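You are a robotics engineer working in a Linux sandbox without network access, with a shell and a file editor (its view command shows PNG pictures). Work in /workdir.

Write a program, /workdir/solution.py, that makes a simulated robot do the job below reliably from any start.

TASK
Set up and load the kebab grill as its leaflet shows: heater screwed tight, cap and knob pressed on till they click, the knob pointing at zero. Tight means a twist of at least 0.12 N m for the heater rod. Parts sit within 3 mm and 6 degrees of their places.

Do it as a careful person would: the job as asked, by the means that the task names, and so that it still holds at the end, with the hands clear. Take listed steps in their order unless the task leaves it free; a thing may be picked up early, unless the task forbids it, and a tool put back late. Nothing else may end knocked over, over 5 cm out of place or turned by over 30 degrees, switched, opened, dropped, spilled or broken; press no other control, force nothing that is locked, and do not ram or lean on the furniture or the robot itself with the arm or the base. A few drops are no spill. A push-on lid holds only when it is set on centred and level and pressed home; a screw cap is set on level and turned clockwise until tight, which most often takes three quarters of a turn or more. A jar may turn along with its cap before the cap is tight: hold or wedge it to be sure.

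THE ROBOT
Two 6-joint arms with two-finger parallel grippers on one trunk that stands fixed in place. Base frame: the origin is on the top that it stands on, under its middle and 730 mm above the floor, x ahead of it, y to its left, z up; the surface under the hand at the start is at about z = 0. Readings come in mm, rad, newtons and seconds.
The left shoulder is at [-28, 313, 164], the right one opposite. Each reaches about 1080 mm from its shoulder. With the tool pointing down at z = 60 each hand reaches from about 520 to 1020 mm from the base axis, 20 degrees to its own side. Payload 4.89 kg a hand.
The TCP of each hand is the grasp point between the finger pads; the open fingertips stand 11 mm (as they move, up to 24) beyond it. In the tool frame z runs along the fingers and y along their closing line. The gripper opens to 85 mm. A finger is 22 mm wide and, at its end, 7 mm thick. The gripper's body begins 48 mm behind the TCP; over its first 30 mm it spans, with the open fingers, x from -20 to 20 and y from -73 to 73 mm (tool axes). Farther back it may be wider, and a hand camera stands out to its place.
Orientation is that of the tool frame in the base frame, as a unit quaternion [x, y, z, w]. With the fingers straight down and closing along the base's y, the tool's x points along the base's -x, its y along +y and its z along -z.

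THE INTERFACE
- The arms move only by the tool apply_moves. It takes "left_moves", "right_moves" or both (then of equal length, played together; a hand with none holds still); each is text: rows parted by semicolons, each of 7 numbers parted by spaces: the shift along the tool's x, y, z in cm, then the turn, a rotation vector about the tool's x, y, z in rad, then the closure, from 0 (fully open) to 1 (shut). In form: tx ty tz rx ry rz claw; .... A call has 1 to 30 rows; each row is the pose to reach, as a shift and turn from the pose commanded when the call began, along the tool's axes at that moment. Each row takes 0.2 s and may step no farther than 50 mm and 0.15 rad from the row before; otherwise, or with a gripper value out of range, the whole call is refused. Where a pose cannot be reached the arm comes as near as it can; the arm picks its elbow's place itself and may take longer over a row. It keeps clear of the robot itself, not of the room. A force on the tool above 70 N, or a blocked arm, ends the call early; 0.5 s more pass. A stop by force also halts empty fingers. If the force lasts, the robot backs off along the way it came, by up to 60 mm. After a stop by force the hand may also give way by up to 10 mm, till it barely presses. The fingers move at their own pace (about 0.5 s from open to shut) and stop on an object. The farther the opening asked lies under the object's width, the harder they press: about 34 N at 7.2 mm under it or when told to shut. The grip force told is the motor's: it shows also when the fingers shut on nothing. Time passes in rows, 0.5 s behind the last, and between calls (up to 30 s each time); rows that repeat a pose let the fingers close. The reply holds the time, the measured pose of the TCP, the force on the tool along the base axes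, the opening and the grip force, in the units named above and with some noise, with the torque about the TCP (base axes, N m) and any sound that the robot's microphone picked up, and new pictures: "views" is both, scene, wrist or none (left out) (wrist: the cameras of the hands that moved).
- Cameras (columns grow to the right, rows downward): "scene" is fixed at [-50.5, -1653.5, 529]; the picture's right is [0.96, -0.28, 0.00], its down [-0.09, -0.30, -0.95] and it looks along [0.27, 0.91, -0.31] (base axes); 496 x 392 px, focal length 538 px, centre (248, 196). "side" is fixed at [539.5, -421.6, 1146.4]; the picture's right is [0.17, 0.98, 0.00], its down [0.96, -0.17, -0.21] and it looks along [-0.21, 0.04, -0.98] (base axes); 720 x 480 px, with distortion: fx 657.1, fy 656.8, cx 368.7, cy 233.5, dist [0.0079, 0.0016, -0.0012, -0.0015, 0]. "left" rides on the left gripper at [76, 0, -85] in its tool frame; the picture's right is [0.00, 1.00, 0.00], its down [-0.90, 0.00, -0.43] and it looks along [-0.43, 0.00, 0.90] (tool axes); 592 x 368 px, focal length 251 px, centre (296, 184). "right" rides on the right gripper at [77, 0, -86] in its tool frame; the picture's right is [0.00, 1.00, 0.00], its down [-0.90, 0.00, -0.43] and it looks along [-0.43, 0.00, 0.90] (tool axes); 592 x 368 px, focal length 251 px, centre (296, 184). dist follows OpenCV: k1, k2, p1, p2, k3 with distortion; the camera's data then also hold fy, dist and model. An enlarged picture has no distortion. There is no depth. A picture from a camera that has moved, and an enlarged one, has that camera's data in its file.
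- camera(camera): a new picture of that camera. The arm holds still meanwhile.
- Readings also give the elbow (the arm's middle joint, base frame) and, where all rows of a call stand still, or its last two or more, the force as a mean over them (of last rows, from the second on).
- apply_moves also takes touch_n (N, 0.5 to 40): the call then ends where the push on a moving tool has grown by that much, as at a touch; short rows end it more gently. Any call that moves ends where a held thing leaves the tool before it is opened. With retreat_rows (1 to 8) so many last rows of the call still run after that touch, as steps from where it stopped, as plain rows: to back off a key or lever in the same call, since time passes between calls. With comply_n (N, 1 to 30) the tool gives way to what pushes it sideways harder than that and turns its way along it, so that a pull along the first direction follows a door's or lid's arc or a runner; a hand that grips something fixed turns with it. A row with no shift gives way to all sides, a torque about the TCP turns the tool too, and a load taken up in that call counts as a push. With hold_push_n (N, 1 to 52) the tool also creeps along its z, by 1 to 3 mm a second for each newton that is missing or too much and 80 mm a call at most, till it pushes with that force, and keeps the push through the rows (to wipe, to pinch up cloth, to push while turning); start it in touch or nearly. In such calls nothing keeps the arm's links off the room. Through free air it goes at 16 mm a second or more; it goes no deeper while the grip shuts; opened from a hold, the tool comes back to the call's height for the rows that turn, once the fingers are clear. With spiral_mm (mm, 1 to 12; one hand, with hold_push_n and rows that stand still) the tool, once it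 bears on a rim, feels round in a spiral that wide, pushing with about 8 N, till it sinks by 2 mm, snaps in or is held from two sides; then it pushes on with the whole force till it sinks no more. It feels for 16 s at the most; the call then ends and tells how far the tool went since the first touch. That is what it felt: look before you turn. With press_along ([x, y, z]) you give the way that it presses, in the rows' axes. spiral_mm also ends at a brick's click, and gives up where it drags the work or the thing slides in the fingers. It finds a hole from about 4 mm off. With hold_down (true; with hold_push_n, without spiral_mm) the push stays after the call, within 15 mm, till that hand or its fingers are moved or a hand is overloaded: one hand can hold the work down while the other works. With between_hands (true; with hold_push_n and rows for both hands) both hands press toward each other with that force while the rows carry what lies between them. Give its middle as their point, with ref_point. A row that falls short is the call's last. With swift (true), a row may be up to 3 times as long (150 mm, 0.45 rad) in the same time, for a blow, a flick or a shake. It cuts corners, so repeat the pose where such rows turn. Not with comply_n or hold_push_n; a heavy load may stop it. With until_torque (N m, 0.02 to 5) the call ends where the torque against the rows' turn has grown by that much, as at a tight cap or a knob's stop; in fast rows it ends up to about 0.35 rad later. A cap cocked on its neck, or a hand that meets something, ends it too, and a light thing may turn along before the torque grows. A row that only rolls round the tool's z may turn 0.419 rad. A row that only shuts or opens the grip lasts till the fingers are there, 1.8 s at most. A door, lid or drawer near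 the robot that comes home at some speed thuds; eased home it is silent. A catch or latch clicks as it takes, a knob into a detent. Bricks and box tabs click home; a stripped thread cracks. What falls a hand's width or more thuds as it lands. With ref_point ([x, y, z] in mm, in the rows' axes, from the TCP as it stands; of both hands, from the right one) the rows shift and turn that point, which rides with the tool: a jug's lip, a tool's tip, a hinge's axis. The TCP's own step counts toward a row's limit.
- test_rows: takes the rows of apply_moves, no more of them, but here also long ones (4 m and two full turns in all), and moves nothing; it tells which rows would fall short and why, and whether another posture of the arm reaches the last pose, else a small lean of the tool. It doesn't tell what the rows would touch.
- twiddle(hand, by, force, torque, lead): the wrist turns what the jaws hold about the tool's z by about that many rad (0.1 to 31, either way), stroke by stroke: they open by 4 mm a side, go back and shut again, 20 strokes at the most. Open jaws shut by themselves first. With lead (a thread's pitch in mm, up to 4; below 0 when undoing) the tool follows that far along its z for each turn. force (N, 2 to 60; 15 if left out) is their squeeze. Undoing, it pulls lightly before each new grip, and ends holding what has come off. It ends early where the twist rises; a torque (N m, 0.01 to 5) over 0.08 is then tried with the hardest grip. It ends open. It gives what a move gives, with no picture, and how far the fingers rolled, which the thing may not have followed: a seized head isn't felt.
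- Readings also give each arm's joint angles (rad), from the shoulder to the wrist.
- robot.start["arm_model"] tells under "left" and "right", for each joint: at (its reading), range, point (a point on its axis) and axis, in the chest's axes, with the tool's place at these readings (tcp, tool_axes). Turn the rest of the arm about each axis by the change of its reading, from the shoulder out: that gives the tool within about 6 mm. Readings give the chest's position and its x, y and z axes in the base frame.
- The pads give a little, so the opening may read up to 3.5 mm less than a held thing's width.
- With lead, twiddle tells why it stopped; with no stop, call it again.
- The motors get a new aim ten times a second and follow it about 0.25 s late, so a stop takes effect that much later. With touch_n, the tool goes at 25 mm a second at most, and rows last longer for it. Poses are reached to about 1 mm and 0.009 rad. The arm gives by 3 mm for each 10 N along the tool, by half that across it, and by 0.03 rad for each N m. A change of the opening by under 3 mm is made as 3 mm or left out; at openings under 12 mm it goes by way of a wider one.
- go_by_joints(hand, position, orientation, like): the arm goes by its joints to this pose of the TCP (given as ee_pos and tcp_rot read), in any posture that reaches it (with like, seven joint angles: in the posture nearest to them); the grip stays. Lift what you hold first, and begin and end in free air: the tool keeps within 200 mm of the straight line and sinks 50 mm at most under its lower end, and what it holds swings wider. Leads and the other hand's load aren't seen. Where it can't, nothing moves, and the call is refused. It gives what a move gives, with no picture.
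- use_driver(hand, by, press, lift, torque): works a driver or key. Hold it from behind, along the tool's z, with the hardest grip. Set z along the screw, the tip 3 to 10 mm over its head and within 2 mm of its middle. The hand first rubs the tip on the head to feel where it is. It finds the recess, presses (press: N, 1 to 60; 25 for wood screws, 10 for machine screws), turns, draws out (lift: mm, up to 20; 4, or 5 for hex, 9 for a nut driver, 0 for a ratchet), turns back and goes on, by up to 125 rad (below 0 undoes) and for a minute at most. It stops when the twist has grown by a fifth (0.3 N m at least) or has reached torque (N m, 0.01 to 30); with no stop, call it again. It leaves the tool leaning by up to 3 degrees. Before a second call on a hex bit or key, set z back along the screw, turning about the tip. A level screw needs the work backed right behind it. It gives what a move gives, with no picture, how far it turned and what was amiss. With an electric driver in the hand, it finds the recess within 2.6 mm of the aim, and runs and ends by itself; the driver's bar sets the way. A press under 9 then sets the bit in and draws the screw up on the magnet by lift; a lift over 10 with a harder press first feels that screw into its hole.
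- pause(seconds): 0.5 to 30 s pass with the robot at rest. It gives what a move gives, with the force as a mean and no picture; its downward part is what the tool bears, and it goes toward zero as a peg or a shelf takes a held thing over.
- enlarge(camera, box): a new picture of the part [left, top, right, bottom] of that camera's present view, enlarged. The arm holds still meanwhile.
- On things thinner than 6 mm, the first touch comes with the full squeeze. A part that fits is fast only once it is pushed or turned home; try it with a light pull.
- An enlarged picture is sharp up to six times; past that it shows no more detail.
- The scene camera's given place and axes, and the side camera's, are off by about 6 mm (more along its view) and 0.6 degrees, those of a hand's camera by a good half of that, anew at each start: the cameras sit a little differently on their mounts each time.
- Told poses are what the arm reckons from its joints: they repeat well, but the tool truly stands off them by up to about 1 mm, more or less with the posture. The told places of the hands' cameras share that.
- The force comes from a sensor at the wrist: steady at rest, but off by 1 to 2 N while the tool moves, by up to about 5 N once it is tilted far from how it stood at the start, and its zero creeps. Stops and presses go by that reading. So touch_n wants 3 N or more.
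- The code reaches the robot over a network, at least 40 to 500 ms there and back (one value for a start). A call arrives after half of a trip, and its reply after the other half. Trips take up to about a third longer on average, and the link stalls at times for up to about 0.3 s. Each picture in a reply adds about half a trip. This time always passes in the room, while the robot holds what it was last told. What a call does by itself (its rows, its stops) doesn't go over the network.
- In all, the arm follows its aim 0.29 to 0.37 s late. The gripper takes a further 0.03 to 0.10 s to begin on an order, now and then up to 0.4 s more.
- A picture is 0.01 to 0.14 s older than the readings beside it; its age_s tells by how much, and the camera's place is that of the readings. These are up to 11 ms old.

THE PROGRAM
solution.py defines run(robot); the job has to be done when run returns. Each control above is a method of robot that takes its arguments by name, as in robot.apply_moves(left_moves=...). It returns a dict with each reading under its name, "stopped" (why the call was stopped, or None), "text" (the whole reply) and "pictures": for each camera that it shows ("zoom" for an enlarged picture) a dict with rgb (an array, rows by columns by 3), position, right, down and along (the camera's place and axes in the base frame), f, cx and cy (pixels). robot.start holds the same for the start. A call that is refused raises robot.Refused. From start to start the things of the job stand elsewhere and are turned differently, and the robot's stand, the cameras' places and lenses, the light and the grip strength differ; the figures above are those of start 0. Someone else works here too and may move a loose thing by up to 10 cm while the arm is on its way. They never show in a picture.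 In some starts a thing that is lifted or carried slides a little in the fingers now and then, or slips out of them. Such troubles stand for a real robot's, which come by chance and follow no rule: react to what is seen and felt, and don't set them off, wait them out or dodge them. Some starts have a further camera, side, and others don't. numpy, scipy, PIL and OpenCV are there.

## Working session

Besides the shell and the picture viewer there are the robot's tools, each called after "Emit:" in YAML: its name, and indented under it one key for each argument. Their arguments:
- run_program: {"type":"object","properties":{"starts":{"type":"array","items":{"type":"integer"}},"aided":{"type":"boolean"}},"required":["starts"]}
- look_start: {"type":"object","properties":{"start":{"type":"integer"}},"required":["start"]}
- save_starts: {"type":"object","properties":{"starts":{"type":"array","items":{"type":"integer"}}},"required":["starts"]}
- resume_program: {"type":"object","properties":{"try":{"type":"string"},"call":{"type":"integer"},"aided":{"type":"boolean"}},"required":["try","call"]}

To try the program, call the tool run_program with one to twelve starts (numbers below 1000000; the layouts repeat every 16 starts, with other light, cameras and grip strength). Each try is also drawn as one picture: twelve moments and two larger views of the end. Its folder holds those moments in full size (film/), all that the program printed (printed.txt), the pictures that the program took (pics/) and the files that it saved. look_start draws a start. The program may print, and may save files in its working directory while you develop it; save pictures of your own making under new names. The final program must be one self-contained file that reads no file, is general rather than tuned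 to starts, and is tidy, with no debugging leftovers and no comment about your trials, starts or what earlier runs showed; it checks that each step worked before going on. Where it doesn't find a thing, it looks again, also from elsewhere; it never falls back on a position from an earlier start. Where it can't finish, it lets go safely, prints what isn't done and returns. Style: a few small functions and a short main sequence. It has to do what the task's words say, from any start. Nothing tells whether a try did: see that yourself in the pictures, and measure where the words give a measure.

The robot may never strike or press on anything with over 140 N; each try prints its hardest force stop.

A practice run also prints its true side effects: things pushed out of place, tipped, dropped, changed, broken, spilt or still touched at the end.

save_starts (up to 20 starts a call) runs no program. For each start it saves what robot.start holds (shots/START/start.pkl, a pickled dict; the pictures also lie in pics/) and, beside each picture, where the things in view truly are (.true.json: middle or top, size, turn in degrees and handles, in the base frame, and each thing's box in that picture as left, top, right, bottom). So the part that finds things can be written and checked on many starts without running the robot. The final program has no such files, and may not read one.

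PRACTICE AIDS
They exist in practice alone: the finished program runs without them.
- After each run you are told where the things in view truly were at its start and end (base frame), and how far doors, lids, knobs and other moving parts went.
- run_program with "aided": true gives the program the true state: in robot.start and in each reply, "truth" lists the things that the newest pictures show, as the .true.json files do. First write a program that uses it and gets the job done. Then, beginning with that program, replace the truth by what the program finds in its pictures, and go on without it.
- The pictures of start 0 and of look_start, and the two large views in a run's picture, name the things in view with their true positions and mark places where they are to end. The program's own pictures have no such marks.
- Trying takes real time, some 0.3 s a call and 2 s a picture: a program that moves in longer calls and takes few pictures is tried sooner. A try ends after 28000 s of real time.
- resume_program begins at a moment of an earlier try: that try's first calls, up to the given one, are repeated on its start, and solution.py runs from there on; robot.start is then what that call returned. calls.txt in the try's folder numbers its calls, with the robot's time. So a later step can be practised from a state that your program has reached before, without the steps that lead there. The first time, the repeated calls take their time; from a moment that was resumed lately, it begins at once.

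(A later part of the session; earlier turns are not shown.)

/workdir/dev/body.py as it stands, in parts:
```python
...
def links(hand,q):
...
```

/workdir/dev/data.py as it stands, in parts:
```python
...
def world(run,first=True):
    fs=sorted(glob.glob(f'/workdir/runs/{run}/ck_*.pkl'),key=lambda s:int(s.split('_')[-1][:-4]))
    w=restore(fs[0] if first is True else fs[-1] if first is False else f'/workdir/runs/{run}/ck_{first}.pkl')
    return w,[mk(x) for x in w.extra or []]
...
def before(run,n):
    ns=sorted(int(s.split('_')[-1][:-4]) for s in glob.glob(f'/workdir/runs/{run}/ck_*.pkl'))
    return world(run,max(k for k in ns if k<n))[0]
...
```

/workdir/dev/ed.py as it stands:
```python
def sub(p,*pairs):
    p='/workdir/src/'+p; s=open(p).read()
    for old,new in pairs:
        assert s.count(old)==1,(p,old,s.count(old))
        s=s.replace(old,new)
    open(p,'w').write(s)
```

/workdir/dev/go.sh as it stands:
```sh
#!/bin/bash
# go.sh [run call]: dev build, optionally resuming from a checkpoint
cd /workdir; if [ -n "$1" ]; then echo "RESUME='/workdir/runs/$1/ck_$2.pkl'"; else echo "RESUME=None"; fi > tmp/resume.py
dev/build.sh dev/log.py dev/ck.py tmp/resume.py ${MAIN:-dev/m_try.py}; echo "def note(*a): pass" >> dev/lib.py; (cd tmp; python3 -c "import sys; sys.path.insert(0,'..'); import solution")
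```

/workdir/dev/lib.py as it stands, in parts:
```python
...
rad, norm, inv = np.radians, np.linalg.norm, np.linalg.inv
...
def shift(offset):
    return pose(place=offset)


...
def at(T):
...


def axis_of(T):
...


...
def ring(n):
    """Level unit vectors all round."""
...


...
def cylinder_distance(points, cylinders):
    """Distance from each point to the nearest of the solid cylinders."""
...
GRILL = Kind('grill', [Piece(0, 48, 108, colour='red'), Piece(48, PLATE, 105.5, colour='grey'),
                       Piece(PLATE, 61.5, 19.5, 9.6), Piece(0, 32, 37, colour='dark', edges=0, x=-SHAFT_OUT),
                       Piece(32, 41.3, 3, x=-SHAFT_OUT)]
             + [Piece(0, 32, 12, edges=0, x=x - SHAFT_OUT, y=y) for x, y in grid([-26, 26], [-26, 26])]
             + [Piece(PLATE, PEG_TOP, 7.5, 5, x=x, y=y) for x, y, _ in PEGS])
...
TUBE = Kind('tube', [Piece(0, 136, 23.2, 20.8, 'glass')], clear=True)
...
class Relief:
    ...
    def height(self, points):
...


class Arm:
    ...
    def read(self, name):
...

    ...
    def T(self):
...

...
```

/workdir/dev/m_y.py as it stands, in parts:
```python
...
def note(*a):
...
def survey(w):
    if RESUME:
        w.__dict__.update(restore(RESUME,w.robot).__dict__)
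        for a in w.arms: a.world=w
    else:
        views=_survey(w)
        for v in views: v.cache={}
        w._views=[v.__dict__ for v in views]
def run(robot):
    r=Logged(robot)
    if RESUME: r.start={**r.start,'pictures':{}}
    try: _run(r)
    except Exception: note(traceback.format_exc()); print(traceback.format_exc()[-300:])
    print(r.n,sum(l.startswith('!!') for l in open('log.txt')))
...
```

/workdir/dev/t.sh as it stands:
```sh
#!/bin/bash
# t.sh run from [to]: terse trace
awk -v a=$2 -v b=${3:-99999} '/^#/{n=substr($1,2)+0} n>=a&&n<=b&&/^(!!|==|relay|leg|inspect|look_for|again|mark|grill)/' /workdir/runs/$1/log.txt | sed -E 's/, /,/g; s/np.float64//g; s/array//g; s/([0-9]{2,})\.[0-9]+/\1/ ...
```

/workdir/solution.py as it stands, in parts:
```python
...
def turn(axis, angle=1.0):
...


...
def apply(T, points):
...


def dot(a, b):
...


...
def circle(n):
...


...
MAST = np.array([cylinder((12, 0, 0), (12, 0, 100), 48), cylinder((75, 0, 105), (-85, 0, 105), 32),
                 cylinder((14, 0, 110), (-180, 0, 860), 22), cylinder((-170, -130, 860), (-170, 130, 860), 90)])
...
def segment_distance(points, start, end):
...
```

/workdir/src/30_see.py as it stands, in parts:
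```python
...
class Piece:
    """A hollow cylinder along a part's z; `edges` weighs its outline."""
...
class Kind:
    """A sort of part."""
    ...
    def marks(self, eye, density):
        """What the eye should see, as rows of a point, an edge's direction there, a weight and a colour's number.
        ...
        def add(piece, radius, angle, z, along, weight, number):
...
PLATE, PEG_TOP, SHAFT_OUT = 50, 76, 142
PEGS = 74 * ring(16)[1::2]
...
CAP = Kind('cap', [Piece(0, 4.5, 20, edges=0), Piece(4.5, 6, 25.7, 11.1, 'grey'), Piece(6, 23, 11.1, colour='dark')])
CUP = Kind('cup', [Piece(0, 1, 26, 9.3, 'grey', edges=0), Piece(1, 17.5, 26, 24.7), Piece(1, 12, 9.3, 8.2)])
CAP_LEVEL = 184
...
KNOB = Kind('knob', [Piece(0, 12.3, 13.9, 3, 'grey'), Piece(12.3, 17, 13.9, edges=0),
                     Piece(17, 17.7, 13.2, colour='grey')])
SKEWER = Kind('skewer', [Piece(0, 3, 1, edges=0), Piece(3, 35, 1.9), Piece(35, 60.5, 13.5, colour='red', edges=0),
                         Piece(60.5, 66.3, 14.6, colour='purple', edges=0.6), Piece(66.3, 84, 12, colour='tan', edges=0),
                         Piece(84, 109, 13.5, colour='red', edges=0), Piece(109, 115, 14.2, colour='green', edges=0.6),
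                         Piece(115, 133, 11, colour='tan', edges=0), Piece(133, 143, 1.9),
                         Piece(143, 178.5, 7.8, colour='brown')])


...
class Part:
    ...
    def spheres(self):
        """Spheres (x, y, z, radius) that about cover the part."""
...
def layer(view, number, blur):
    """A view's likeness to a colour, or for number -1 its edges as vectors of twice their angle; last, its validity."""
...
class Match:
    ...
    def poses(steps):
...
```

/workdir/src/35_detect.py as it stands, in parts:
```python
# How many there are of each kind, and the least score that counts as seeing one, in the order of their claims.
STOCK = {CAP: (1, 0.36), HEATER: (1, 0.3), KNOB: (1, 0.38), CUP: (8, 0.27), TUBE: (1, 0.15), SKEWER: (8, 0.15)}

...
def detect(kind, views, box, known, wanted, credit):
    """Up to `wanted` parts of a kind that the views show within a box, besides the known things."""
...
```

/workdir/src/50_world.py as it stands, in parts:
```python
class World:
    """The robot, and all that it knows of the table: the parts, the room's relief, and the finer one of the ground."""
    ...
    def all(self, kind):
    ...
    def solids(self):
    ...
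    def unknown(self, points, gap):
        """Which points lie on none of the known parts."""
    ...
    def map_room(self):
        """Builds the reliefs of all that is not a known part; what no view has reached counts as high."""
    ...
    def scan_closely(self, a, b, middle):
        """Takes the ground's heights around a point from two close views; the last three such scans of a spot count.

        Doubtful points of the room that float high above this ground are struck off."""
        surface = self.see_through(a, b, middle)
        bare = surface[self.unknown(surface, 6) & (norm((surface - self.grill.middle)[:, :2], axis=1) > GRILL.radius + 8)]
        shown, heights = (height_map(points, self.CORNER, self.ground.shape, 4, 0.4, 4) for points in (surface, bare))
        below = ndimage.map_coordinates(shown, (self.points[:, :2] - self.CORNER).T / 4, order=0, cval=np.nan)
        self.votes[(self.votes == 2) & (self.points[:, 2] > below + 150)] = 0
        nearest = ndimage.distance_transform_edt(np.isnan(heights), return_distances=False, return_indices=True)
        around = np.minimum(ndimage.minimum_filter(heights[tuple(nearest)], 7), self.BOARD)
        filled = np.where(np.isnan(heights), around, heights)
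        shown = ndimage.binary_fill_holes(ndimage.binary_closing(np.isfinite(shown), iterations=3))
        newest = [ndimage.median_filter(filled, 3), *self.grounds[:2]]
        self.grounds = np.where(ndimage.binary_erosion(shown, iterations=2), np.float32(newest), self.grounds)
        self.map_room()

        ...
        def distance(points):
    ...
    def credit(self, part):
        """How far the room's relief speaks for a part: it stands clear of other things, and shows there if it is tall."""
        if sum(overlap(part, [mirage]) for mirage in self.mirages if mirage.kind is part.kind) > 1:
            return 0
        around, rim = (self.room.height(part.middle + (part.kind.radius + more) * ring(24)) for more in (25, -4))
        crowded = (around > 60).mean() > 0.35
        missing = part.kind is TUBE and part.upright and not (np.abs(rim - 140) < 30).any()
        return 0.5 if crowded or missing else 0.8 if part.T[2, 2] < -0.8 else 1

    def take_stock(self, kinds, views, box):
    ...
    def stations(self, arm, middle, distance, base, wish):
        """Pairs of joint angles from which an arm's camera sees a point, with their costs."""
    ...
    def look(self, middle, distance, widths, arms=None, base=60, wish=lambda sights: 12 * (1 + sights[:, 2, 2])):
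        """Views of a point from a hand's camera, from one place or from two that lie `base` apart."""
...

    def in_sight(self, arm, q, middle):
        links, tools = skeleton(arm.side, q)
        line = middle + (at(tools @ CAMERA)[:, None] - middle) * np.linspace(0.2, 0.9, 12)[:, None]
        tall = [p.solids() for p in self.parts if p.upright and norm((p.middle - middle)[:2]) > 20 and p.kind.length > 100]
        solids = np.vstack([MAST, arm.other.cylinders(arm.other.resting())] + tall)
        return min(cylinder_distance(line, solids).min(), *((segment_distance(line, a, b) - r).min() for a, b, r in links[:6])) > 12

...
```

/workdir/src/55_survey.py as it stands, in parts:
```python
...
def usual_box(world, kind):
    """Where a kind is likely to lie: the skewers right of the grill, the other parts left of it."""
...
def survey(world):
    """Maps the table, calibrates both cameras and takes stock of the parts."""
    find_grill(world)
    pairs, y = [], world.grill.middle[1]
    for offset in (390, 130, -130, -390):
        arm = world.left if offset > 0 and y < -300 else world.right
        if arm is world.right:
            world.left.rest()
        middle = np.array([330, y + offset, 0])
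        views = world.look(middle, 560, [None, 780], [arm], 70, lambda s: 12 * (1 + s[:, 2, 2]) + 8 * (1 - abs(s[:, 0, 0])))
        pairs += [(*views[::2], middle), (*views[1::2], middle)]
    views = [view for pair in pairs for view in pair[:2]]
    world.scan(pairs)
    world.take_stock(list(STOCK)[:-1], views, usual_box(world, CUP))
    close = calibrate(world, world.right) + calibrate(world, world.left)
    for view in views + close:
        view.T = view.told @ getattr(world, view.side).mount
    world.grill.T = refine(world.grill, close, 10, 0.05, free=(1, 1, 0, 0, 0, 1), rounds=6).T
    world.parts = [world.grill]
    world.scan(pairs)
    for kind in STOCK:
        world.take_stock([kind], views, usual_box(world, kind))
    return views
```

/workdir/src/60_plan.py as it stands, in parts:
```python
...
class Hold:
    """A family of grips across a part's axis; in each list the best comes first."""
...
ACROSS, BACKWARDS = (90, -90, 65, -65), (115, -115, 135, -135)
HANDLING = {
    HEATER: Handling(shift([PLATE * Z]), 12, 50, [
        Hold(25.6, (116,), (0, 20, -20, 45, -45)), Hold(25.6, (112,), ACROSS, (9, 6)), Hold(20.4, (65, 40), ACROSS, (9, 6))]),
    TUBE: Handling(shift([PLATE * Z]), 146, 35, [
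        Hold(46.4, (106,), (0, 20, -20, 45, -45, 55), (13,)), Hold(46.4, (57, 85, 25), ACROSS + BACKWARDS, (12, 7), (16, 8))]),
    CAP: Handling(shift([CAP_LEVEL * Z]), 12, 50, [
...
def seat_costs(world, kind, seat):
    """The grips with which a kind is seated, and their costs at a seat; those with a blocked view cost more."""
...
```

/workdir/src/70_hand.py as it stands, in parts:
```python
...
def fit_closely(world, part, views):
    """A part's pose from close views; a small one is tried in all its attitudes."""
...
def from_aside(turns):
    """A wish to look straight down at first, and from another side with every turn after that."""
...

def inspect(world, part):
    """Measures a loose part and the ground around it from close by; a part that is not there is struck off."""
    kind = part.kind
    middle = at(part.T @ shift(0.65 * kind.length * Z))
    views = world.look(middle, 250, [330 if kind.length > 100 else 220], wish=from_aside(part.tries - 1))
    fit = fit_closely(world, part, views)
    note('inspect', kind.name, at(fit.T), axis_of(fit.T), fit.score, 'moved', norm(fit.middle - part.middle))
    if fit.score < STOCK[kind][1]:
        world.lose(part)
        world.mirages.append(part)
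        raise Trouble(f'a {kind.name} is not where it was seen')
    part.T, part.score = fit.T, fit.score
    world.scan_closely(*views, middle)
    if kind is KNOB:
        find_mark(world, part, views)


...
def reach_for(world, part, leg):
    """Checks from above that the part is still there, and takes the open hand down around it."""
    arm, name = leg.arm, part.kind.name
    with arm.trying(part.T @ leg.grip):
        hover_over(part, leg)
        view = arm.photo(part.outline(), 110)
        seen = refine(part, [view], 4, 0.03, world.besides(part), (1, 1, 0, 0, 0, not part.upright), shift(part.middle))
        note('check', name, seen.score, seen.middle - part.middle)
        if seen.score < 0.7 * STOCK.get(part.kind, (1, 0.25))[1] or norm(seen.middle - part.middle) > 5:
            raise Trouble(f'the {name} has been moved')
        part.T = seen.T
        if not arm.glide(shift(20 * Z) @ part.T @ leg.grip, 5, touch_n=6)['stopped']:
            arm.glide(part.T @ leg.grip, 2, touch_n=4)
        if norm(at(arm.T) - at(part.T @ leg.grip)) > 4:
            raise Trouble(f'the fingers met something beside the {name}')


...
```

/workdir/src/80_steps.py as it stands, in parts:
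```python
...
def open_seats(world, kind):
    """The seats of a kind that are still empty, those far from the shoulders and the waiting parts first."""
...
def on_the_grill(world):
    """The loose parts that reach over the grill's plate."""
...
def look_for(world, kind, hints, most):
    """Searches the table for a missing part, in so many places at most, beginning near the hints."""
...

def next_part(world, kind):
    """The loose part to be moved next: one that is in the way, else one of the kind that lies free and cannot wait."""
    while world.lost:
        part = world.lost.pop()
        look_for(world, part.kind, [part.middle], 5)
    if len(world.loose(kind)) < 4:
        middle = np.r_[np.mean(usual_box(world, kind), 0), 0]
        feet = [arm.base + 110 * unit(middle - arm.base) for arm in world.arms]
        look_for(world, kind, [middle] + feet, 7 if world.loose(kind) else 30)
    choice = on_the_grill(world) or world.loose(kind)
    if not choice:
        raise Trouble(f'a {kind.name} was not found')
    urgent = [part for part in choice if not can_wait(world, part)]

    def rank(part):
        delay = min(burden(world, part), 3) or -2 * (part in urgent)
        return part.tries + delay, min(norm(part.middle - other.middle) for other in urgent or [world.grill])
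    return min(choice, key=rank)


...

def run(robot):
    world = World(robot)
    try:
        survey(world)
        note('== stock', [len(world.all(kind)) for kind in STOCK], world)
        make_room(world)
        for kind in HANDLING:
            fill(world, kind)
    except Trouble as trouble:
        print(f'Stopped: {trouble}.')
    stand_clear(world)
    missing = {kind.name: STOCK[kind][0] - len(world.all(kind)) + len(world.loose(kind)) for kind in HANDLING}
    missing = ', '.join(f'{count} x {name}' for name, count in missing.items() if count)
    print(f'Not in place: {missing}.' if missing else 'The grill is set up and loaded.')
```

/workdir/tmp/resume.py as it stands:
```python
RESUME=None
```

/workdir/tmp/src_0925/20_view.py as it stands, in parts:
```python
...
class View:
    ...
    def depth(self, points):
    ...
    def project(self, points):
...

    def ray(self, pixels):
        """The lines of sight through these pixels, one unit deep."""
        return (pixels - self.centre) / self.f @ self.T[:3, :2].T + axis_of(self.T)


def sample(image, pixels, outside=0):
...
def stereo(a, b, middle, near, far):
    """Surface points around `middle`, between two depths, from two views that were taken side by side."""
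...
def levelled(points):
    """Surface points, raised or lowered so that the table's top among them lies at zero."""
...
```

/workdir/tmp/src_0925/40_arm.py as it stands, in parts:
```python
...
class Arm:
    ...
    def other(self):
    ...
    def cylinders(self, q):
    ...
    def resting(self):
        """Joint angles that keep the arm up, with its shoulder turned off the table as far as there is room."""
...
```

View /workdir/tmp/m.png

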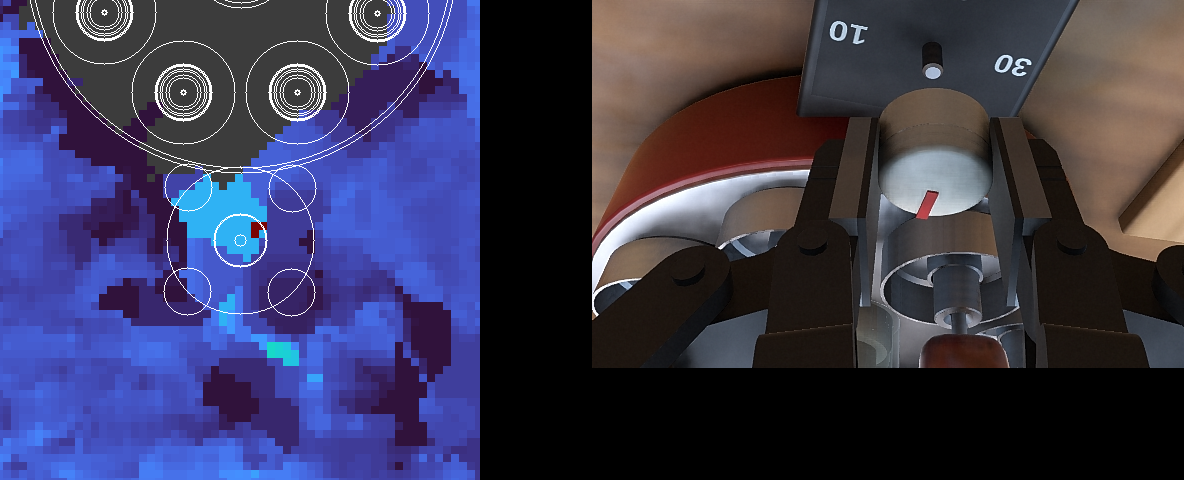

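```bash
cd /workdir; cat runs/04[3-6]*/log.txt | grep -E '^(check|!!.*moved)' | python3 -c "
import sys,collections,numpy as np
L=sys.stdin.read().split('\n'); ok=collections.defaultdict(list); bad=collections.defaultdict(list)
for a,b in zip(L,L[1:]):
    if a.startswith('check'):
        p=a.split(); (bad if b.startswith('!!') else ok)[p[1]].append((float(p[2]),round(float(np.linalg.norm(eval(a[a.index('['):]))),1)))
for k in ok: print(k,len(ok[k]),sorted(s for s,_ in ok[k])[:8],'BAD',sorted(bad[k]))
"
```

```text
grill 30 [0.33, 0.36, 0.37, 0.41, 0.41, 0.41, 0.42, 0.42] BAD []
heater 54 [0.28, 0.28, 0.3, 0.3, 0.31, 0.31, 0.32, 0.33] BAD []
tube 23 [0.12, 0.25, 0.25, 0.28, 0.29, 0.3, 0.3, 0.31] BAD []
cap 22 [0.54, 0.56, 0.57, 0.57, 0.6, 0.62, 0.63, 0.64] BAD []
cup 181 [0.2, 0.21, 0.23, 0.23, 0.23, 0.24, 0.24, 0.26] BAD [(0.16, 0.6), (0.17, 2.0)]
skewer 300 [0.21, 0.23, 0.24, 0.25, 0.25, 0.25, 0.25, 0.26] BAD []
knob 35 [0.27, 0.27, 0.27, 0.28, 0.29, 0.3, 0.3, 0.32] BAD [(0.14, 3.4), (0.14, 3.6), (0.16, 3.5), (0.18, 3.5), (0.25, 0.6)]
```

```bash
cd /workdir; W=500 dev/t.sh 046_start36 455 490; W=500 dev/t.sh 046_start58 475 510; echo; W=900 dev/t.sh 046_start36 780 830;  W=700 dev/t.sh 046_start58 530 570
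```

```text
== cup 2 457 1104;i cup [331,328,10] [0,0,1] 0.5;leg 2.1 right [0.1,0.1,-0.9] 66;!! 468 the cup has been;== cup 2 468 1121;grill 0.3 [-0.4,0,0] -0.4;i cup [39,266,0] [0,0,1] 0.7;leg 9 left [0.5,-0.2,-0.8] 66;

== cup 1 477 1128;i cup [169,-9.8,10] [0,0,1] 0.7;leg 4.9 left [0.3,0.1,-0.9] 66;!! 489 the cup has been;== cup 1 489 1148;grill 0.4 [1.2,-0.3,0] 0.1;i cup [170,-12,6] [0,0.2,0.9] 0.8;leg 5.7 left [0.2,0,-0.9] 66;


== sk 4 790 1720;i sk [207,-299,14] [0.4,-0.8,0] 0.4;INF;!! 797 no way to move the sk;== sk 4 797 1730;grill 0.4 [-0.2,0.3,0] -0.1;i sk [406,-561,14] [0.2,0.9,0] 0.4;INF;!! 807 no way to move the sk;== sk 4 807 1745;grill 0.4 [-0.4,0.2,0] -0.2;i sk [206,-299,14] [0.4,-0.8,0] 0.4;INF;relay 8 left [-1,0,0] [52,-109,14] [0.8,-0.5,0];

== cup 0 535 1261;i sk [23,-620,14] [0.8,0.5,0] 0.4;INF;!! 545 no way to move the sk;== sk 8 545 1282;grill 0.4 [-0.8,1,0] -0.7;i sk [138,-643,14] [-0.2,-0.9,0] 0.4;INF;relay 7.3 right [-1,0,0] [597,-149,14] [-0.8,0.5,0];
```

```bash
cd /workdir/dev; cp -r ../src ../tmp/src_1200; cat > _e.py <<'E'
from ed import sub
sub('50_world.py',
("""        bare = surface[self.unknown(surface, 6) & (norm((surface - self.grill.middle)[:, :2], axis=1) > GRILL.radius + 8)]
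""","""        off_grill = cylinder_distance(surface * (1, 1, 0), self.grill.solids()) > 8
        bare = surface[self.unknown(surface, 6) & off_grill]
"""),
('''        """How far the room's relief speaks for a part: it stands clear of other things, and shows there if it is tall."""''',
 '''        """How far a sighting is to be trusted: less so among tall things, upside down, or where others proved false."""'''),
("""        around, rim = (self.room.height(part.middle + (part.kind.radius + more) * ring(24)) for more in (25, -4))
        crowded = (around > 60).mean() > 0.35
        missing = part.kind is TUBE and part.upright and not (np.abs(rim - 140) < 30).any()
        return 0.5 if crowded or missing else 0.8 if part.T[2, 2] < -0.8 else 1
""","""        crowded = (self.room.height(part.middle + (part.kind.radius + 25) * ring(24)) > 60).mean() > 0.35
        return 0.5 if crowded else 0.8 if part.T[2, 2] < -0.8 else 1
"""))
sub('35_detect.py',("TUBE: (1, 0.15)","TUBE: (1, 0.2)"))
sub('55_survey.py',
('''    """Maps the table, calibrates both cameras and takes stock of the parts."""''',
 '''    """Maps the table, calibrates both cameras and takes stock of all parts but the tube; gives the views of the table."""'''),
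("""    for kind in STOCK:
        world.take_stock([kind], views, usual_box(world, kind))
""","""    for kind in (kind for kind in STOCK if kind is not TUBE):
        world.take_stock([kind], views, usual_box(world, kind))
"""))
sub('70_hand.py',
('''def inspect(world, part):
    """Measures a loose part and the ground around it from close by; a part that is not there is struck off."""
    kind = part.kind
    middle = at(part.T @ shift(0.65 * kind.length * Z))
    views = world.look(middle, 250, [330 if kind.length > 100 else 220], wish=from_aside(part.tries - 1))
''','''def close_views(world, part):
    """Two views of a part from close by, and the point that they are aimed at."""
    middle = at(part.T @ shift(0.65 * part.kind.length * Z))
    return world.look(middle, 250, [330 if part.kind.length > 100 else 220], wish=from_aside(part.tries - 1)), middle


def inspect(world, part):
    """Measures a loose part and the ground around it from close by; a part that is not there is struck off."""
    kind, (views, middle) = part.kind, close_views(world, part)
'''),
("seen.score < 0.7 * STOCK","seen.score < 0.6 * STOCK"))
sub('80_steps.py',
('''def next_part(world, kind):''','''def find_tube(world, views):
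    """Checks the likeliest sightings of the tube from close by, as much else looks like clear glass from afar."""
    box = usual_box(world, TUBE)
    for sighting in detect(TUBE, views, box, world.parts, 5, world.credit):
        with suppress(Trouble):
            tube = fit_closely(world, sighting, close_views(world, sighting)[0])
            note('inspect tube?', at(sighting.T), sighting.score, at(tube.T), tube.score)
            if tube.score > 1.4 * STOCK[TUBE][1]:
                world.parts.append(tube)
                return world.map_room()
    look_for(world, TUBE, [np.r_[np.mean(box, 0), 0]], 12)


def next_part(world, kind):'''),
("""        survey(world)
        note""","""        find_tube(world, survey(world))
        note"""))
import re
for n in ('m_try','m_x','m_y'):
    s=open(n+'.py').read()
    s=s.replace("        w._views=[v.__dict__ for v in views]\n","        w._views=[v.__dict__ for v in views]\n        return views\n_find_tube=find_tube\ndef find_tube(w,views):\n    if not RESUME: _find_tube(w,views)\n")
    open(n+'.py','w').write(s)
E
python3 _e.py; MAIN=dev/m_y.py ./go.sh; cat > _a.py <<'E'
from why import *
TR={'036_start22':(257,18),'036_start24':(348,-166),'037_start17':(431,316),'044_start32':(543,-148),'044_start37':(187,104),'044_start39':(216,-274),'044_start40':(350,-167),'044_start44':(387,311),'044_start47':(594,26),'045_start34':(539,-123),'045_start35':(567,-204),'045_start41':(390,-191),'045_start42':(527,-111),'045_start56':(347,-167),'046_start33':(432,315),'046_start36':(489,140),'046_start38':(259,16),'046_start43':(313,96),'046_start58':(525,-110)}
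for run in list(TR)[int(sys.argv[1])::2]:
    w,views=world(run,True)
    w.parts=[p for p in w.parts if p.kind is not TUBE]; w.map_room(); t=time.time()
    r=detect(TUBE,views,usual_box(w,TUBE),w.parts,5,w.credit)
    print(run,round(time.time()-t),[('*' if norm(p.middle[:2]-TR[run])<12 else '')+'UL'[not p.upright]+str(round(p.score*100)) for p in r],flush=True)
E
python3 _a.py 0 > ../tmp/a0 & python3 _a.py 1 > ../tmp/a1; wait; cat ../tmp/a0 ../tmp/a1
```

```text
036_start22 22 ['*U22', 'U20']
037_start17 23 ['*U40', 'U32', 'U23']
044_start37 22 ['*L40', 'U37', 'U22']
044_start40 22 ['*U45', 'U29', 'U28', 'U25', 'U22']
044_start47 22 ['*U30']
045_start35 19 ['*U46', 'U22', 'U20', 'U20']
045_start42 23 ['*U32', 'U32', 'U20']
046_start33 22 ['*U39', 'U29', 'U25', 'L21']
046_start38 21 ['*U25']
046_start58 21 ['*U37', 'U30']
036_start24 22 ['*U36', 'U29', 'U24', 'U22', 'U21']
044_start32 23 ['*U42', 'U32', 'U22']
044_start39 22 ['*L44', 'U22']
044_start44 21 ['*U32', 'U24', 'U24']
045_start34 21 ['*U26', 'U24', 'U22', 'U22']
045_start41 20 ['*U43', 'U24', 'L23', 'U23', 'U21']
045_start56 23 ['U34', 'U33', '*U30', 'U24', 'U23']
046_start36 20 ['*U37', 'U30', 'U21']
046_start43 21 ['U32', '*U27', 'U23']
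```

```bash
cd /workdir; for r in runs/03[5-9]* runs/04*; do awk -v r=$(basename $r) '/^#/{prev2=prev; prev=$0} /^!!.*not in the hand/{match(prev,/ p=\[[^]]*\]/); a=substr(prev,RSTART,RLENGTH); match(prev2,/ p=\[[^]]*\]/); b=substr(prev2,RSTART,RLENGTH); match(prev,/ o=[0-9.]*/); o=substr(prev,RSTART,RLENGTH); print r,$2,$4,b,a,o}' $r/log.txt; done | sed -E 's/\.[0-9]//g'; grep -h -o -E "left the tool[^/]*|slipped[^/]*" runs/04*/log.txt | sort | uniq -c | sort -rn | head -5; grep -h '^!!' runs/04[3-6]*/log.txt | cut -d' ' -f3- | cut -c1-80 | sort | uniq -c | sort -rn
```

```text
043_start28 124 heater  p=[402, 397, 228]  p=[490, 182, 219]  o=29
043_start29 355 cup  p=[67, -250, 31]  p=[67, -250, 31]  o=41
043_start29 384 cup  p=[78, -203, 42]  p=[77, -203, 99]  o=41
043_start29 970 skewer  p=[321, -812, 39]  p=[321, -812, 103]  o=6
043_start30 144 heater  p=[414, 362, 161]  p=[414, 362, 210]  o=17
043_start30 645 skewer  p=[250, -133, 44]  p=[251, -134, 96]  o=12
044_start37 295 cup  p=[238, -150, 39]  p=[238, -150, 39]  o=41
044_start39 377 cup  p=[239, -321, 40]  p=[239, -321, 40]  o=48
044_start40 294 cup  p=[264, -200, 52]  p=[264, -200, 115]  o=46
044_start40 864 skewer  p=[339, -846, 42]  p=[339, -846, 89]  o=10
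044_start44 340 cap  p=[589, 232, 33]  p=[589, 232, 33]  o=12
044_start47 221 cup  p=[269, -106, 40]  p=[269, -106, 40]  o=45
045_start34 105 heater  p=[403, -35, 161]  p=[403, -35, 220]  o=16
045_start35 866 skewer  p=[100, -941, 29]  p=[100, -941, 29]  o=8
045_start35 973 skewer  p=[395, -872, 40]  p=[395, -872, 80]  o=8
045_start35 1002 skewer  p=[388, -867, 40]  p=[389, -867, 83]  o=9
045_start35 1212 knob  p=[486, -314, 40]  p=[486, -314, 90]  o=12
045_start41 231 cap  p=[486, -153, 31]  p=[486, -153, 31]  o=3
045_start41 1097 skewer  p=[330, -956, 38]  p=[330, -955, 88]  o=7
046_start36 316 cup  p=[275, 203, 40]  p=[275, 203, 40]  o=46
046_start36 917 skewer  p=[457, -393, 44]  p=[457, -393, 99]  o=11
046_start36 1055 skewer  p=[456, -399, 32]  p=[455, -399, 45]  o=12
046_start43 482 cup  p=[237, 284, 41]  p=[237, 284, 41]  o=46
     31 left the tool; the commanded pose is now the measured one
     31 no way to move the skewer
     12 a tube is not where it was seen
     10 a heater is not where it was seen
      9 the skewer is not in the hand
      9 the fingers met something beside the skewer
      8 the cup is not in the hand
      8 the cup does not sit right
      7 the knob is caught
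      7 the heater is caught
      6 the cup does not go down
      5 the knob's mark does not show
      5 the knob has been moved
      4 a skewer is not where it was seen
      3 the knob has slid too far in the hand
      3 the heater or its seat does not show
      3 the heater is not in the hand
      3 no way to move the cup
      2 the cup has been moved
      2 the cap is not in the hand
      2 no free place for the skewer
      2 a heater was not found
      1 the right arm was held up: stopped in row 9 (right hand): the held thing left th
      1 the right arm was held up: stopped in row 8 (right hand): the held thing left th
      1 the right arm was held up: stopped in row 6 (right hand): the held thing left th
      1 the right arm was held up: stopped in row 5 (right hand): the held thing left th
      1 the left arm was held up: stopped in row 9 (left hand): the held thing left the 
      1 the left arm was held up: stopped in row 5 (left hand): the held thing left the 
      1 the left arm was held up: stopped in row 22 (left hand): the held thing left the
      1 the left arm was held up: None
      1 the knob is out of reach
      1 the knob is not in the hand
      1 the knob does not sit right
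      1 no way to move the tube
```

```bash
cd /workdir; awk 'length>120 && !/^ *note\(/{print FILENAME":"FNR": "length": "$0}' src/*.py | cut -c1-200; python3 -m pyflakes dev/lib.py 2>&1 | head
```

```text
src/20_view.py:57: 122:     seen = [view.project(at(view.T) + 1000 * (rays - offset / a.f * axes[:, 0])) for view, offset in ((a, 0), (b, least))]
src/30_see.py:67: 122:                     add(p, radius, circle(int(7 * density * np.sqrt(radius))) + facing, z, False, p.edges * weight, group)
src/30_see.py:95: 122:     for kind, places in ((CAP, [CAP_LEVEL * Z]), (CUP, PEGS + PLATE * Z)) for x, y, z in places for piece in kind.pieces])
src/30_see.py:99: 121:                          Piece(60.5, 66.3, 14.6, colour='purple', edges=0.6), Piece(66.3, 84, 12, colour='tan', edges=0),
src/30_see.py:129: 123:         return apply(self.T @ turn(Z, circle(8)), self.kind.radius * X + np.outer([0, self.kind.length], Z)).reshape(-1, 3)
src/30_see.py:176: 129:                 self.terms.append((view, layer(view, max(number, -1), sigma), number, marks[k], doubled[k] if number < 0 else 1))
src/30_see.py:184: 123:         edges = [np.logaddexp(0, 40 * mean) / 40 for number, mean in means.items() if number < 0] or [np.zeros(len(poses))]
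src/40_arm.py:86: 123:         options = np.array([[yaw, -0.4, 0.9, 0.5, np.pi / 2, yaw] for yaw in (1.5, 1.1, 0.7, 0.3, -0.1, -0.9, -1.3, -2.2)])
src/40_arm.py:110: 125:             gaps = np.minimum(gaps, np.where(numbers >= first, segment_distance(centres, a, b) - r - keep_out * own, np.inf))
src/50_world.py:58: 124:         """Maps the table from pairs of views from high up; a point counts if more pairs bear it out than see through it."""
src/50_world.py:59: 124:         scans = [(a, levelled(stereo(a, b, middle, 0.4 * a.depth(middle), a.depth(middle) + 80))) for a, b, middle in pairs]
src/50_world.py:125: 123:             gaps = np.min([inside, points[..., 2], cylinder_distance(points, solids[~low]), self.room.distance(points)], 0)
src/50_world.py:127: 129:             gaps[near] = np.min([gaps[near], cylinder_distance(points[near], solids[low]), self.floor.distance(points[near])], 0)
src/50_world.py:181: 123:         tall = [p.solids() for p in self.parts if p.upright and norm((p.middle - middle)[:2]) > 20 and p.kind.length > 100]
src/50_world.py:183: 132:         return min(cylinder_distance(line, solids).min(), *((segment_distance(line, a, b) - r).min() for a, b, r in links[:6])) > 12
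src/55_survey.py:63: 122:     """Maps the table, calibrates both cameras and takes stock of all parts but the tube; gives the views of the table."""
src/55_survey.py:71: 124:         views = world.look(middle, 560, [None, 780], [arm], 70, lambda s: 12 * (1 + s[:, 2, 2]) + 8 * (1 - abs(s[:, 0, 0])))
src/60_plan.py:34: 126:         Hold(25.6, (116,), (0, 20, -20, 45, -45)), Hold(25.6, (112,), ACROSS, (9, 6)), Hold(20.4, (65, 40), ACROSS, (9, 6))]),
src/60_plan.py:36: 127:         Hold(46.4, (106,), (0, 20, -20, 45, -45, 55), (13,)), Hold(46.4, (57, 85, 25), ACROSS + BACKWARDS, (12, 7), (16, 8))]),
src/70_hand.py:6: 121:     """A fit made anew for a part that stands or lies flat at one of these heights, unless the views speak against it."""
src/80_steps.py:134: 122:     """Fastens a part that is on its seat; unless it has clicked, looks at it from the arm's place or from farther off."""
src/80_steps.py:232: 121:         return np.dot([norm(at(world.grill.T @ seat) - places, axis=1).min() for places in (shoulders, waiting)], (3, 1))
src/80_steps.py:239: 121:     return [part for part in world.parts if not part.placed and cylinder_distance(part.spheres()[:, :3], room).min() < 0]
python3.13: No module named pyflakes
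```

```bash
cd /workdir/dev; cat > _e.py <<'E'
from ed import sub
sub('20_view.py',
("""    seen = [view.project(at(view.T) + 1000 * (rays - offset / a.f * axes[:, 0])) for view, offset in ((a, 0), (b, least))]
""","""    seen = a.project(at(a.T) + 1000 * rays), b.project(at(b.T) + 1000 * (rays - least / a.f * axes[:, 0]))
"""))
sub('30_see.py',
("""                    add(p, radius, circle(int(7 * density * np.sqrt(radius))) + facing, z, False, p.edges * weight, group)
""","""                    angles = circle(int(7 * density * np.sqrt(radius))) + facing
                    add(p, radius, angles, z, False, p.edges * weight, group)
"""),
("""    for kind, places in ((CAP, [CAP_LEVEL * Z]), (CUP, PEGS + PLATE * Z)) for x, y, z in places for piece in kind.pieces])
""","""    for kind, places in ((CAP, [CAP_LEVEL * Z]), (CUP, PEGS + PLATE * Z))
    for x, y, z in places for piece in kind.pieces])
"""),
("""SKEWER = Kind('skewer', [Piece(0, 3, 1, edges=0), Piece(3, 35, 1.9), Piece(35, 60.5, 13.5, colour='red', edges=0),
                         Piece(60.5, 66.3, 14.6, colour='purple', edges=0.6), Piece(66.3, 84, 12, colour='tan', edges=0),
                         Piece(84, 109, 13.5, colour='red', edges=0), Piece(109, 115, 14.2, colour='green', edges=0.6),
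                         Piece(115, 133, 11, colour='tan', edges=0), Piece(133, 143, 1.9),
                         Piece(143, 178.5, 7.8, colour='brown')])
""","""SKEWER = Kind('skewer', [
    Piece(0, 3, 1, edges=0), Piece(3, 35, 1.9), Piece(35, 60.5, 13.5, colour='red', edges=0),
    Piece(60.5, 66.3, 14.6, colour='purple', edges=0.6), Piece(66.3, 84, 12, colour='tan', edges=0),
    Piece(84, 109, 13.5, colour='red', edges=0), Piece(109, 115, 14.2, colour='green', edges=0.6),
    Piece(115, 133, 11, colour='tan', edges=0), Piece(133, 143, 1.9), Piece(143, 178.5, 7.8, colour='brown')])
"""),
("""        return apply(self.T @ turn(Z, circle(8)), self.kind.radius * X + np.outer([0, self.kind.length], Z)).reshape(-1, 3)
""","""        side = self.kind.radius * X + np.outer([0, self.kind.length], Z)
        return apply(self.T @ turn(Z, circle(8)), side).reshape(-1, 3)
"""),
("""                self.terms.append((view, layer(view, max(number, -1), sigma), number, marks[k], doubled[k] if number < 0 else 1))
""","""                gains = doubled[k] if number < 0 else 1
                self.terms.append((view, layer(view, max(number, -1), sigma), number, marks[k], gains))
"""),
("""        edges = [np.logaddexp(0, 40 * mean) / 40 for number, mean in means.items() if number < 0] or [np.zeros(len(poses))]
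""","""        edges = [np.logaddexp(0, 40 * mean) / 40 for number, mean in means.items() if number < 0] or [0 * poses[:, 0, 0]]
"""))
sub('30_see.py',
("""        edges = [np.logaddexp(0, 40 * mean) / 40 for number, mean in means.items() if number < 0] or [0 * poses[:, 0, 0]]
        colours = [mean for number, mean in means.items() if number >= 0] or [0.5]
        return np.prod(edges, 0) ** (1 / len(edges)) * (0.3 + np.mean(colours, 0))
""","""        edges = [np.logaddexp(0, 40 * mean) / 40 for number, mean in means.items() if number < 0]
        colours = [mean for number, mean in means.items() if number >= 0] or [0.5]
        return np.prod(edges, 0) ** (1 / len(edges)) * (0.3 + np.mean(colours, 0)) if edges else np.zeros(len(poses))
"""))
sub('40_arm.py',
("""        options = np.array([[yaw, -0.4, 0.9, 0.5, np.pi / 2, yaw] for yaw in (1.5, 1.1, 0.7, 0.3, -0.1, -0.9, -1.3, -2.2)])
""","""        yaws = 1.5, 1.1, 0.7, 0.3, -0.1, -0.9, -1.3, -2.2
        options = np.array([[yaw, -0.4, 0.9, 0.5, np.pi / 2, yaw] for yaw in yaws])
"""),
("""            gaps = np.minimum(gaps, np.where(numbers >= first, segment_distance(centres, a, b) - r - keep_out * own, np.inf))
""","""            from_link = segment_distance(centres, a, b) - r - keep_out * own
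            gaps = np.minimum(gaps, np.where(numbers >= first, from_link, np.inf))
"""))
sub('50_world.py',
('''"""Maps the table from pairs of views from high up; a point counts if more pairs bear it out than see through it."""''',
 '''"""Maps the table from pairs of high views; a point counts if more pairs bear it out than see through it."""'''),
("""        scans = [(a, levelled(stereo(a, b, middle, 0.4 * a.depth(middle), a.depth(middle) + 80))) for a, b, middle in pairs]
""","""        scans = [(a, levelled(stereo(a, b, middle, 0.4 * a.depth(middle), a.depth(middle) + 80)))
                 for a, b, middle in pairs]
"""),
("""            gaps = np.min([inside, points[..., 2], cylinder_distance(points, solids[~low]), self.room.distance(points)], 0)
            near = points[..., 2] < 290
            gaps[near] = np.min([gaps[near], cylinder_distance(points[near], solids[low]), self.floor.distance(points[near])], 0)
""","""            heights, near = points[..., 2], points[..., 2] < 290
            gaps = np.min([inside, heights, cylinder_distance(points, solids[~low]), self.room.distance(points)], 0)
            low_gaps = cylinder_distance(points[near], solids[low]), self.floor.distance(points[near])
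            gaps[near] = np.min([gaps[near], *low_gaps], 0)
"""),
("""        tall = [p.solids() for p in self.parts if p.upright and norm((p.middle - middle)[:2]) > 20 and p.kind.length > 100]
        solids = np.vstack([MAST, arm.other.cylinders(arm.other.resting())] + tall)
        return min(cylinder_distance(line, solids).min(), *((segment_distance(line, a, b) - r).min() for a, b, r in links[:6])) > 12
""","""        tall = [part.solids() for part in self.parts
                if part.upright and part.kind.length > 100 and norm((part.middle - middle)[:2]) > 20]
        solids = np.vstack([MAST, arm.other.cylinders(arm.other.resting())] + tall)
        gaps = [cylinder_distance(line, solids)] + [segment_distance(line, a, b) - r for a, b, r in links[:6]]
        return np.min(gaps) > 12
"""),
("""    def in_sight(self, arm, q, middle):
""",'''    def in_sight(self, arm, q, middle):
        """Whether neither the robot nor a tall part stands between a point and an arm's camera at these joints."""
'''))
sub('55_survey.py',
('''"""Maps the table, calibrates both cameras and takes stock of all parts but the tube; gives the views of the table."""''',
 '''"""Maps the table, calibrates both cameras and takes stock of all parts but the tube; gives the table's views."""'''),
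("""        views = world.look(middle, 560, [None, 780], [arm], 70, lambda s: 12 * (1 + s[:, 2, 2]) + 8 * (1 - abs(s[:, 0, 0])))
""","""        views = world.look(middle, 560, [None, 780], [arm], 70,
                           lambda sights: 12 * (1 + sights[:, 2, 2]) + 8 * (1 - abs(sights[:, 0, 0])))
"""))
sub('60_plan.py',
("""        Hold(25.6, (116,), (0, 20, -20, 45, -45)), Hold(25.6, (112,), ACROSS, (9, 6)), Hold(20.4, (65, 40), ACROSS, (9, 6))]),
""","""        Hold(25.6, (116,), (0, 20, -20, 45, -45)), Hold(25.6, (112,), ACROSS, (9, 6)),
        Hold(20.4, (65, 40), ACROSS, (9, 6))]),
"""),
("""        Hold(46.4, (106,), (0, 20, -20, 45, -45, 55), (13,)), Hold(46.4, (57, 85, 25), ACROSS + BACKWARDS, (12, 7), (16, 8))]),
""","""        Hold(46.4, (106,), (0, 20, -20, 45, -45, 55), (13,)),
        Hold(46.4, (57, 85, 25), ACROSS + BACKWARDS, (12, 7), (16, 8))]),
"""))
sub('70_hand.py',
('''"""A fit made anew for a part that stands or lies flat at one of these heights, unless the views speak against it."""''',
 '''"""A new fit for a part that stands or lies flat at one of these heights, unless the views speak against it."""'''))
sub('80_steps.py',
('''"""Fastens a part that is on its seat; unless it has clicked, looks at it from the arm's place or from farther off."""''',
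 '''"""Fastens a part that is on its seat; unless it has clicked, looks at it from the arm's place or farther off."""'''),
("""        return np.dot([norm(at(world.grill.T @ seat) - places, axis=1).min() for places in (shoulders, waiting)], (3, 1))
""","""        place = at(world.grill.T @ seat)
        return 3 * norm(place - shoulders, axis=1).min() + norm(place - waiting, axis=1).min()
"""),
("""    return [part for part in world.parts if not part.placed and cylinder_distance(part.spheres()[:, :3], room).min() < 0]
""","""    loose = [part for part in world.parts if not part.placed]
    return [part for part in loose if cylinder_distance(part.spheres()[:, :3], room).min() < 0]
"""),
("""def run(robot):
    world = World(robot)
    try:
        find_tube(world, survey(world))
""",'''def get_ready(world):
    """Surveys the table, a second time if the first ends in trouble, and makes sure of the tube."""
    try:
        views = survey(world)
    except Trouble:
        views = survey(world)
    find_tube(world, views)


def run(robot):
    world = World(robot)
    try:
        get_ready(world)
'''))
E
python3 _e.py; cat > final.py <<'E'
"""Builds the final solution.py: the sources without the note lines."""
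import glob,ast,re,sys
text=''.join(open(f).read() for f in sorted(glob.glob('/workdir/src/[0-8]*.py')))
lines=[l for l in text.split('\n') if not l.lstrip().startswith('note(')]
text='\n'.join(lines)
text=re.sub(r'except Trouble as (\w+):\n( +)(?!.*\b\1\b)',lambda m:m[0],text)
tree=ast.parse(text)
# unused "as name" in handlers
for h in sorted((n for n in ast.walk(tree) if isinstance(n,ast.ExceptHandler) and n.name),key=lambda n:-n.lineno):
    if not any(isinstance(x,ast.Name) and x.id==h.name for b in h.body for x in ast.walk(b)):
        lines[h.lineno-1]=lines[h.lineno-1].replace(' as '+h.name,'')
text='\n'.join(lines); tree=ast.parse(text)
words=re.findall(r'\w+',text)
for n in ast.walk(tree):
    names=[]
    if isinstance(n,(ast.FunctionDef,ast.ClassDef)): names=[n.name]
    if isinstance(n,(ast.Import,ast.ImportFrom)): names=[a.asname or a.name for a in n.names]
    if isinstance(n,ast.Name) and isinstance(n.ctx,ast.Store): names=[n.id]
    if isinstance(n,ast.Attribute) and isinstance(n.ctx,ast.Store): names=[n.attr]
    for x in names:
        if words.count(x)<2 and not x.startswith('__') and x not in('run','_'): print('unused',x)
for fn in (n for n in ast.walk(tree) if isinstance(n,ast.FunctionDef)):
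    st={x.id for x in ast.walk(fn) if isinstance(x,ast.Name) and isinstance(x.ctx,ast.Store)}|{a.arg for a in fn.args.args}
    ld={x.id for x in ast.walk(fn) if isinstance(x,ast.Name) and isinstance(x.ctx,ast.Load)}
    if st-ld-{'_','self'}: print('unused in',fn.name,st-ld-{'_','self'})
for i,l in enumerate(text.split('\n')):
    if len(l)>120: print('long',i+1)
assert 'note(' not in text
open(sys.argv[1] if len(sys.argv)>1 else '/workdir/tmp/final.py','w').write(text); print(len(text.split('\n')),'lines')
E
python3 final.py; ./go.sh; cat > _a.py <<'E'
from why import *
w=before('046_start33',868); p=w.all(KNOB)[0]
o=w.stations(w.left,p.middle,250,60,lambda s:0*s[:,0,0]); print(sum(w.in_sight(a,q,p.middle) for _,a,q in o),len(o))
o=w.stations(w.right,p.middle,250,0,lambda s:0*s[:,0,0]); print(sum(w.in_sight(a,q,p.middle) for _,a,q in o),len(o))
print(len(open_seats(w,KNOB)),on_the_grill(w),seat_costs(w,KNOB,HANDLING[KNOB].seats[0])[1].min())
w,views=world('046_start33',True); print(stereo(views[0],views[1],np.array([330,390,0.]),250,650).shape, len(open_seats(w,CUP)))
E
python3 _a.py
```

```text
unused ray
1996 lines
165 181
131 154
1 [] 1.197201389485036
(117560, 3) 8
```

```bash
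cd /workdir/dev; cat > _e.py <<'E'
from ed import sub
sub('20_view.py',('''
    def ray(self, pixels):
        """The lines of sight through these pixels, one unit deep."""
        return (pixels - self.centre) / self.f @ self.T[:3, :2].T + axis_of(self.T)
''',''))
E
python3 _e.py; python3 final.py; ./go.sh; du -sh ../runs; df -h /workdir | tail -1
```

```text
1992 lines
9.4G	../runs
/dev/vda        252G   11G   71G  14% /
```

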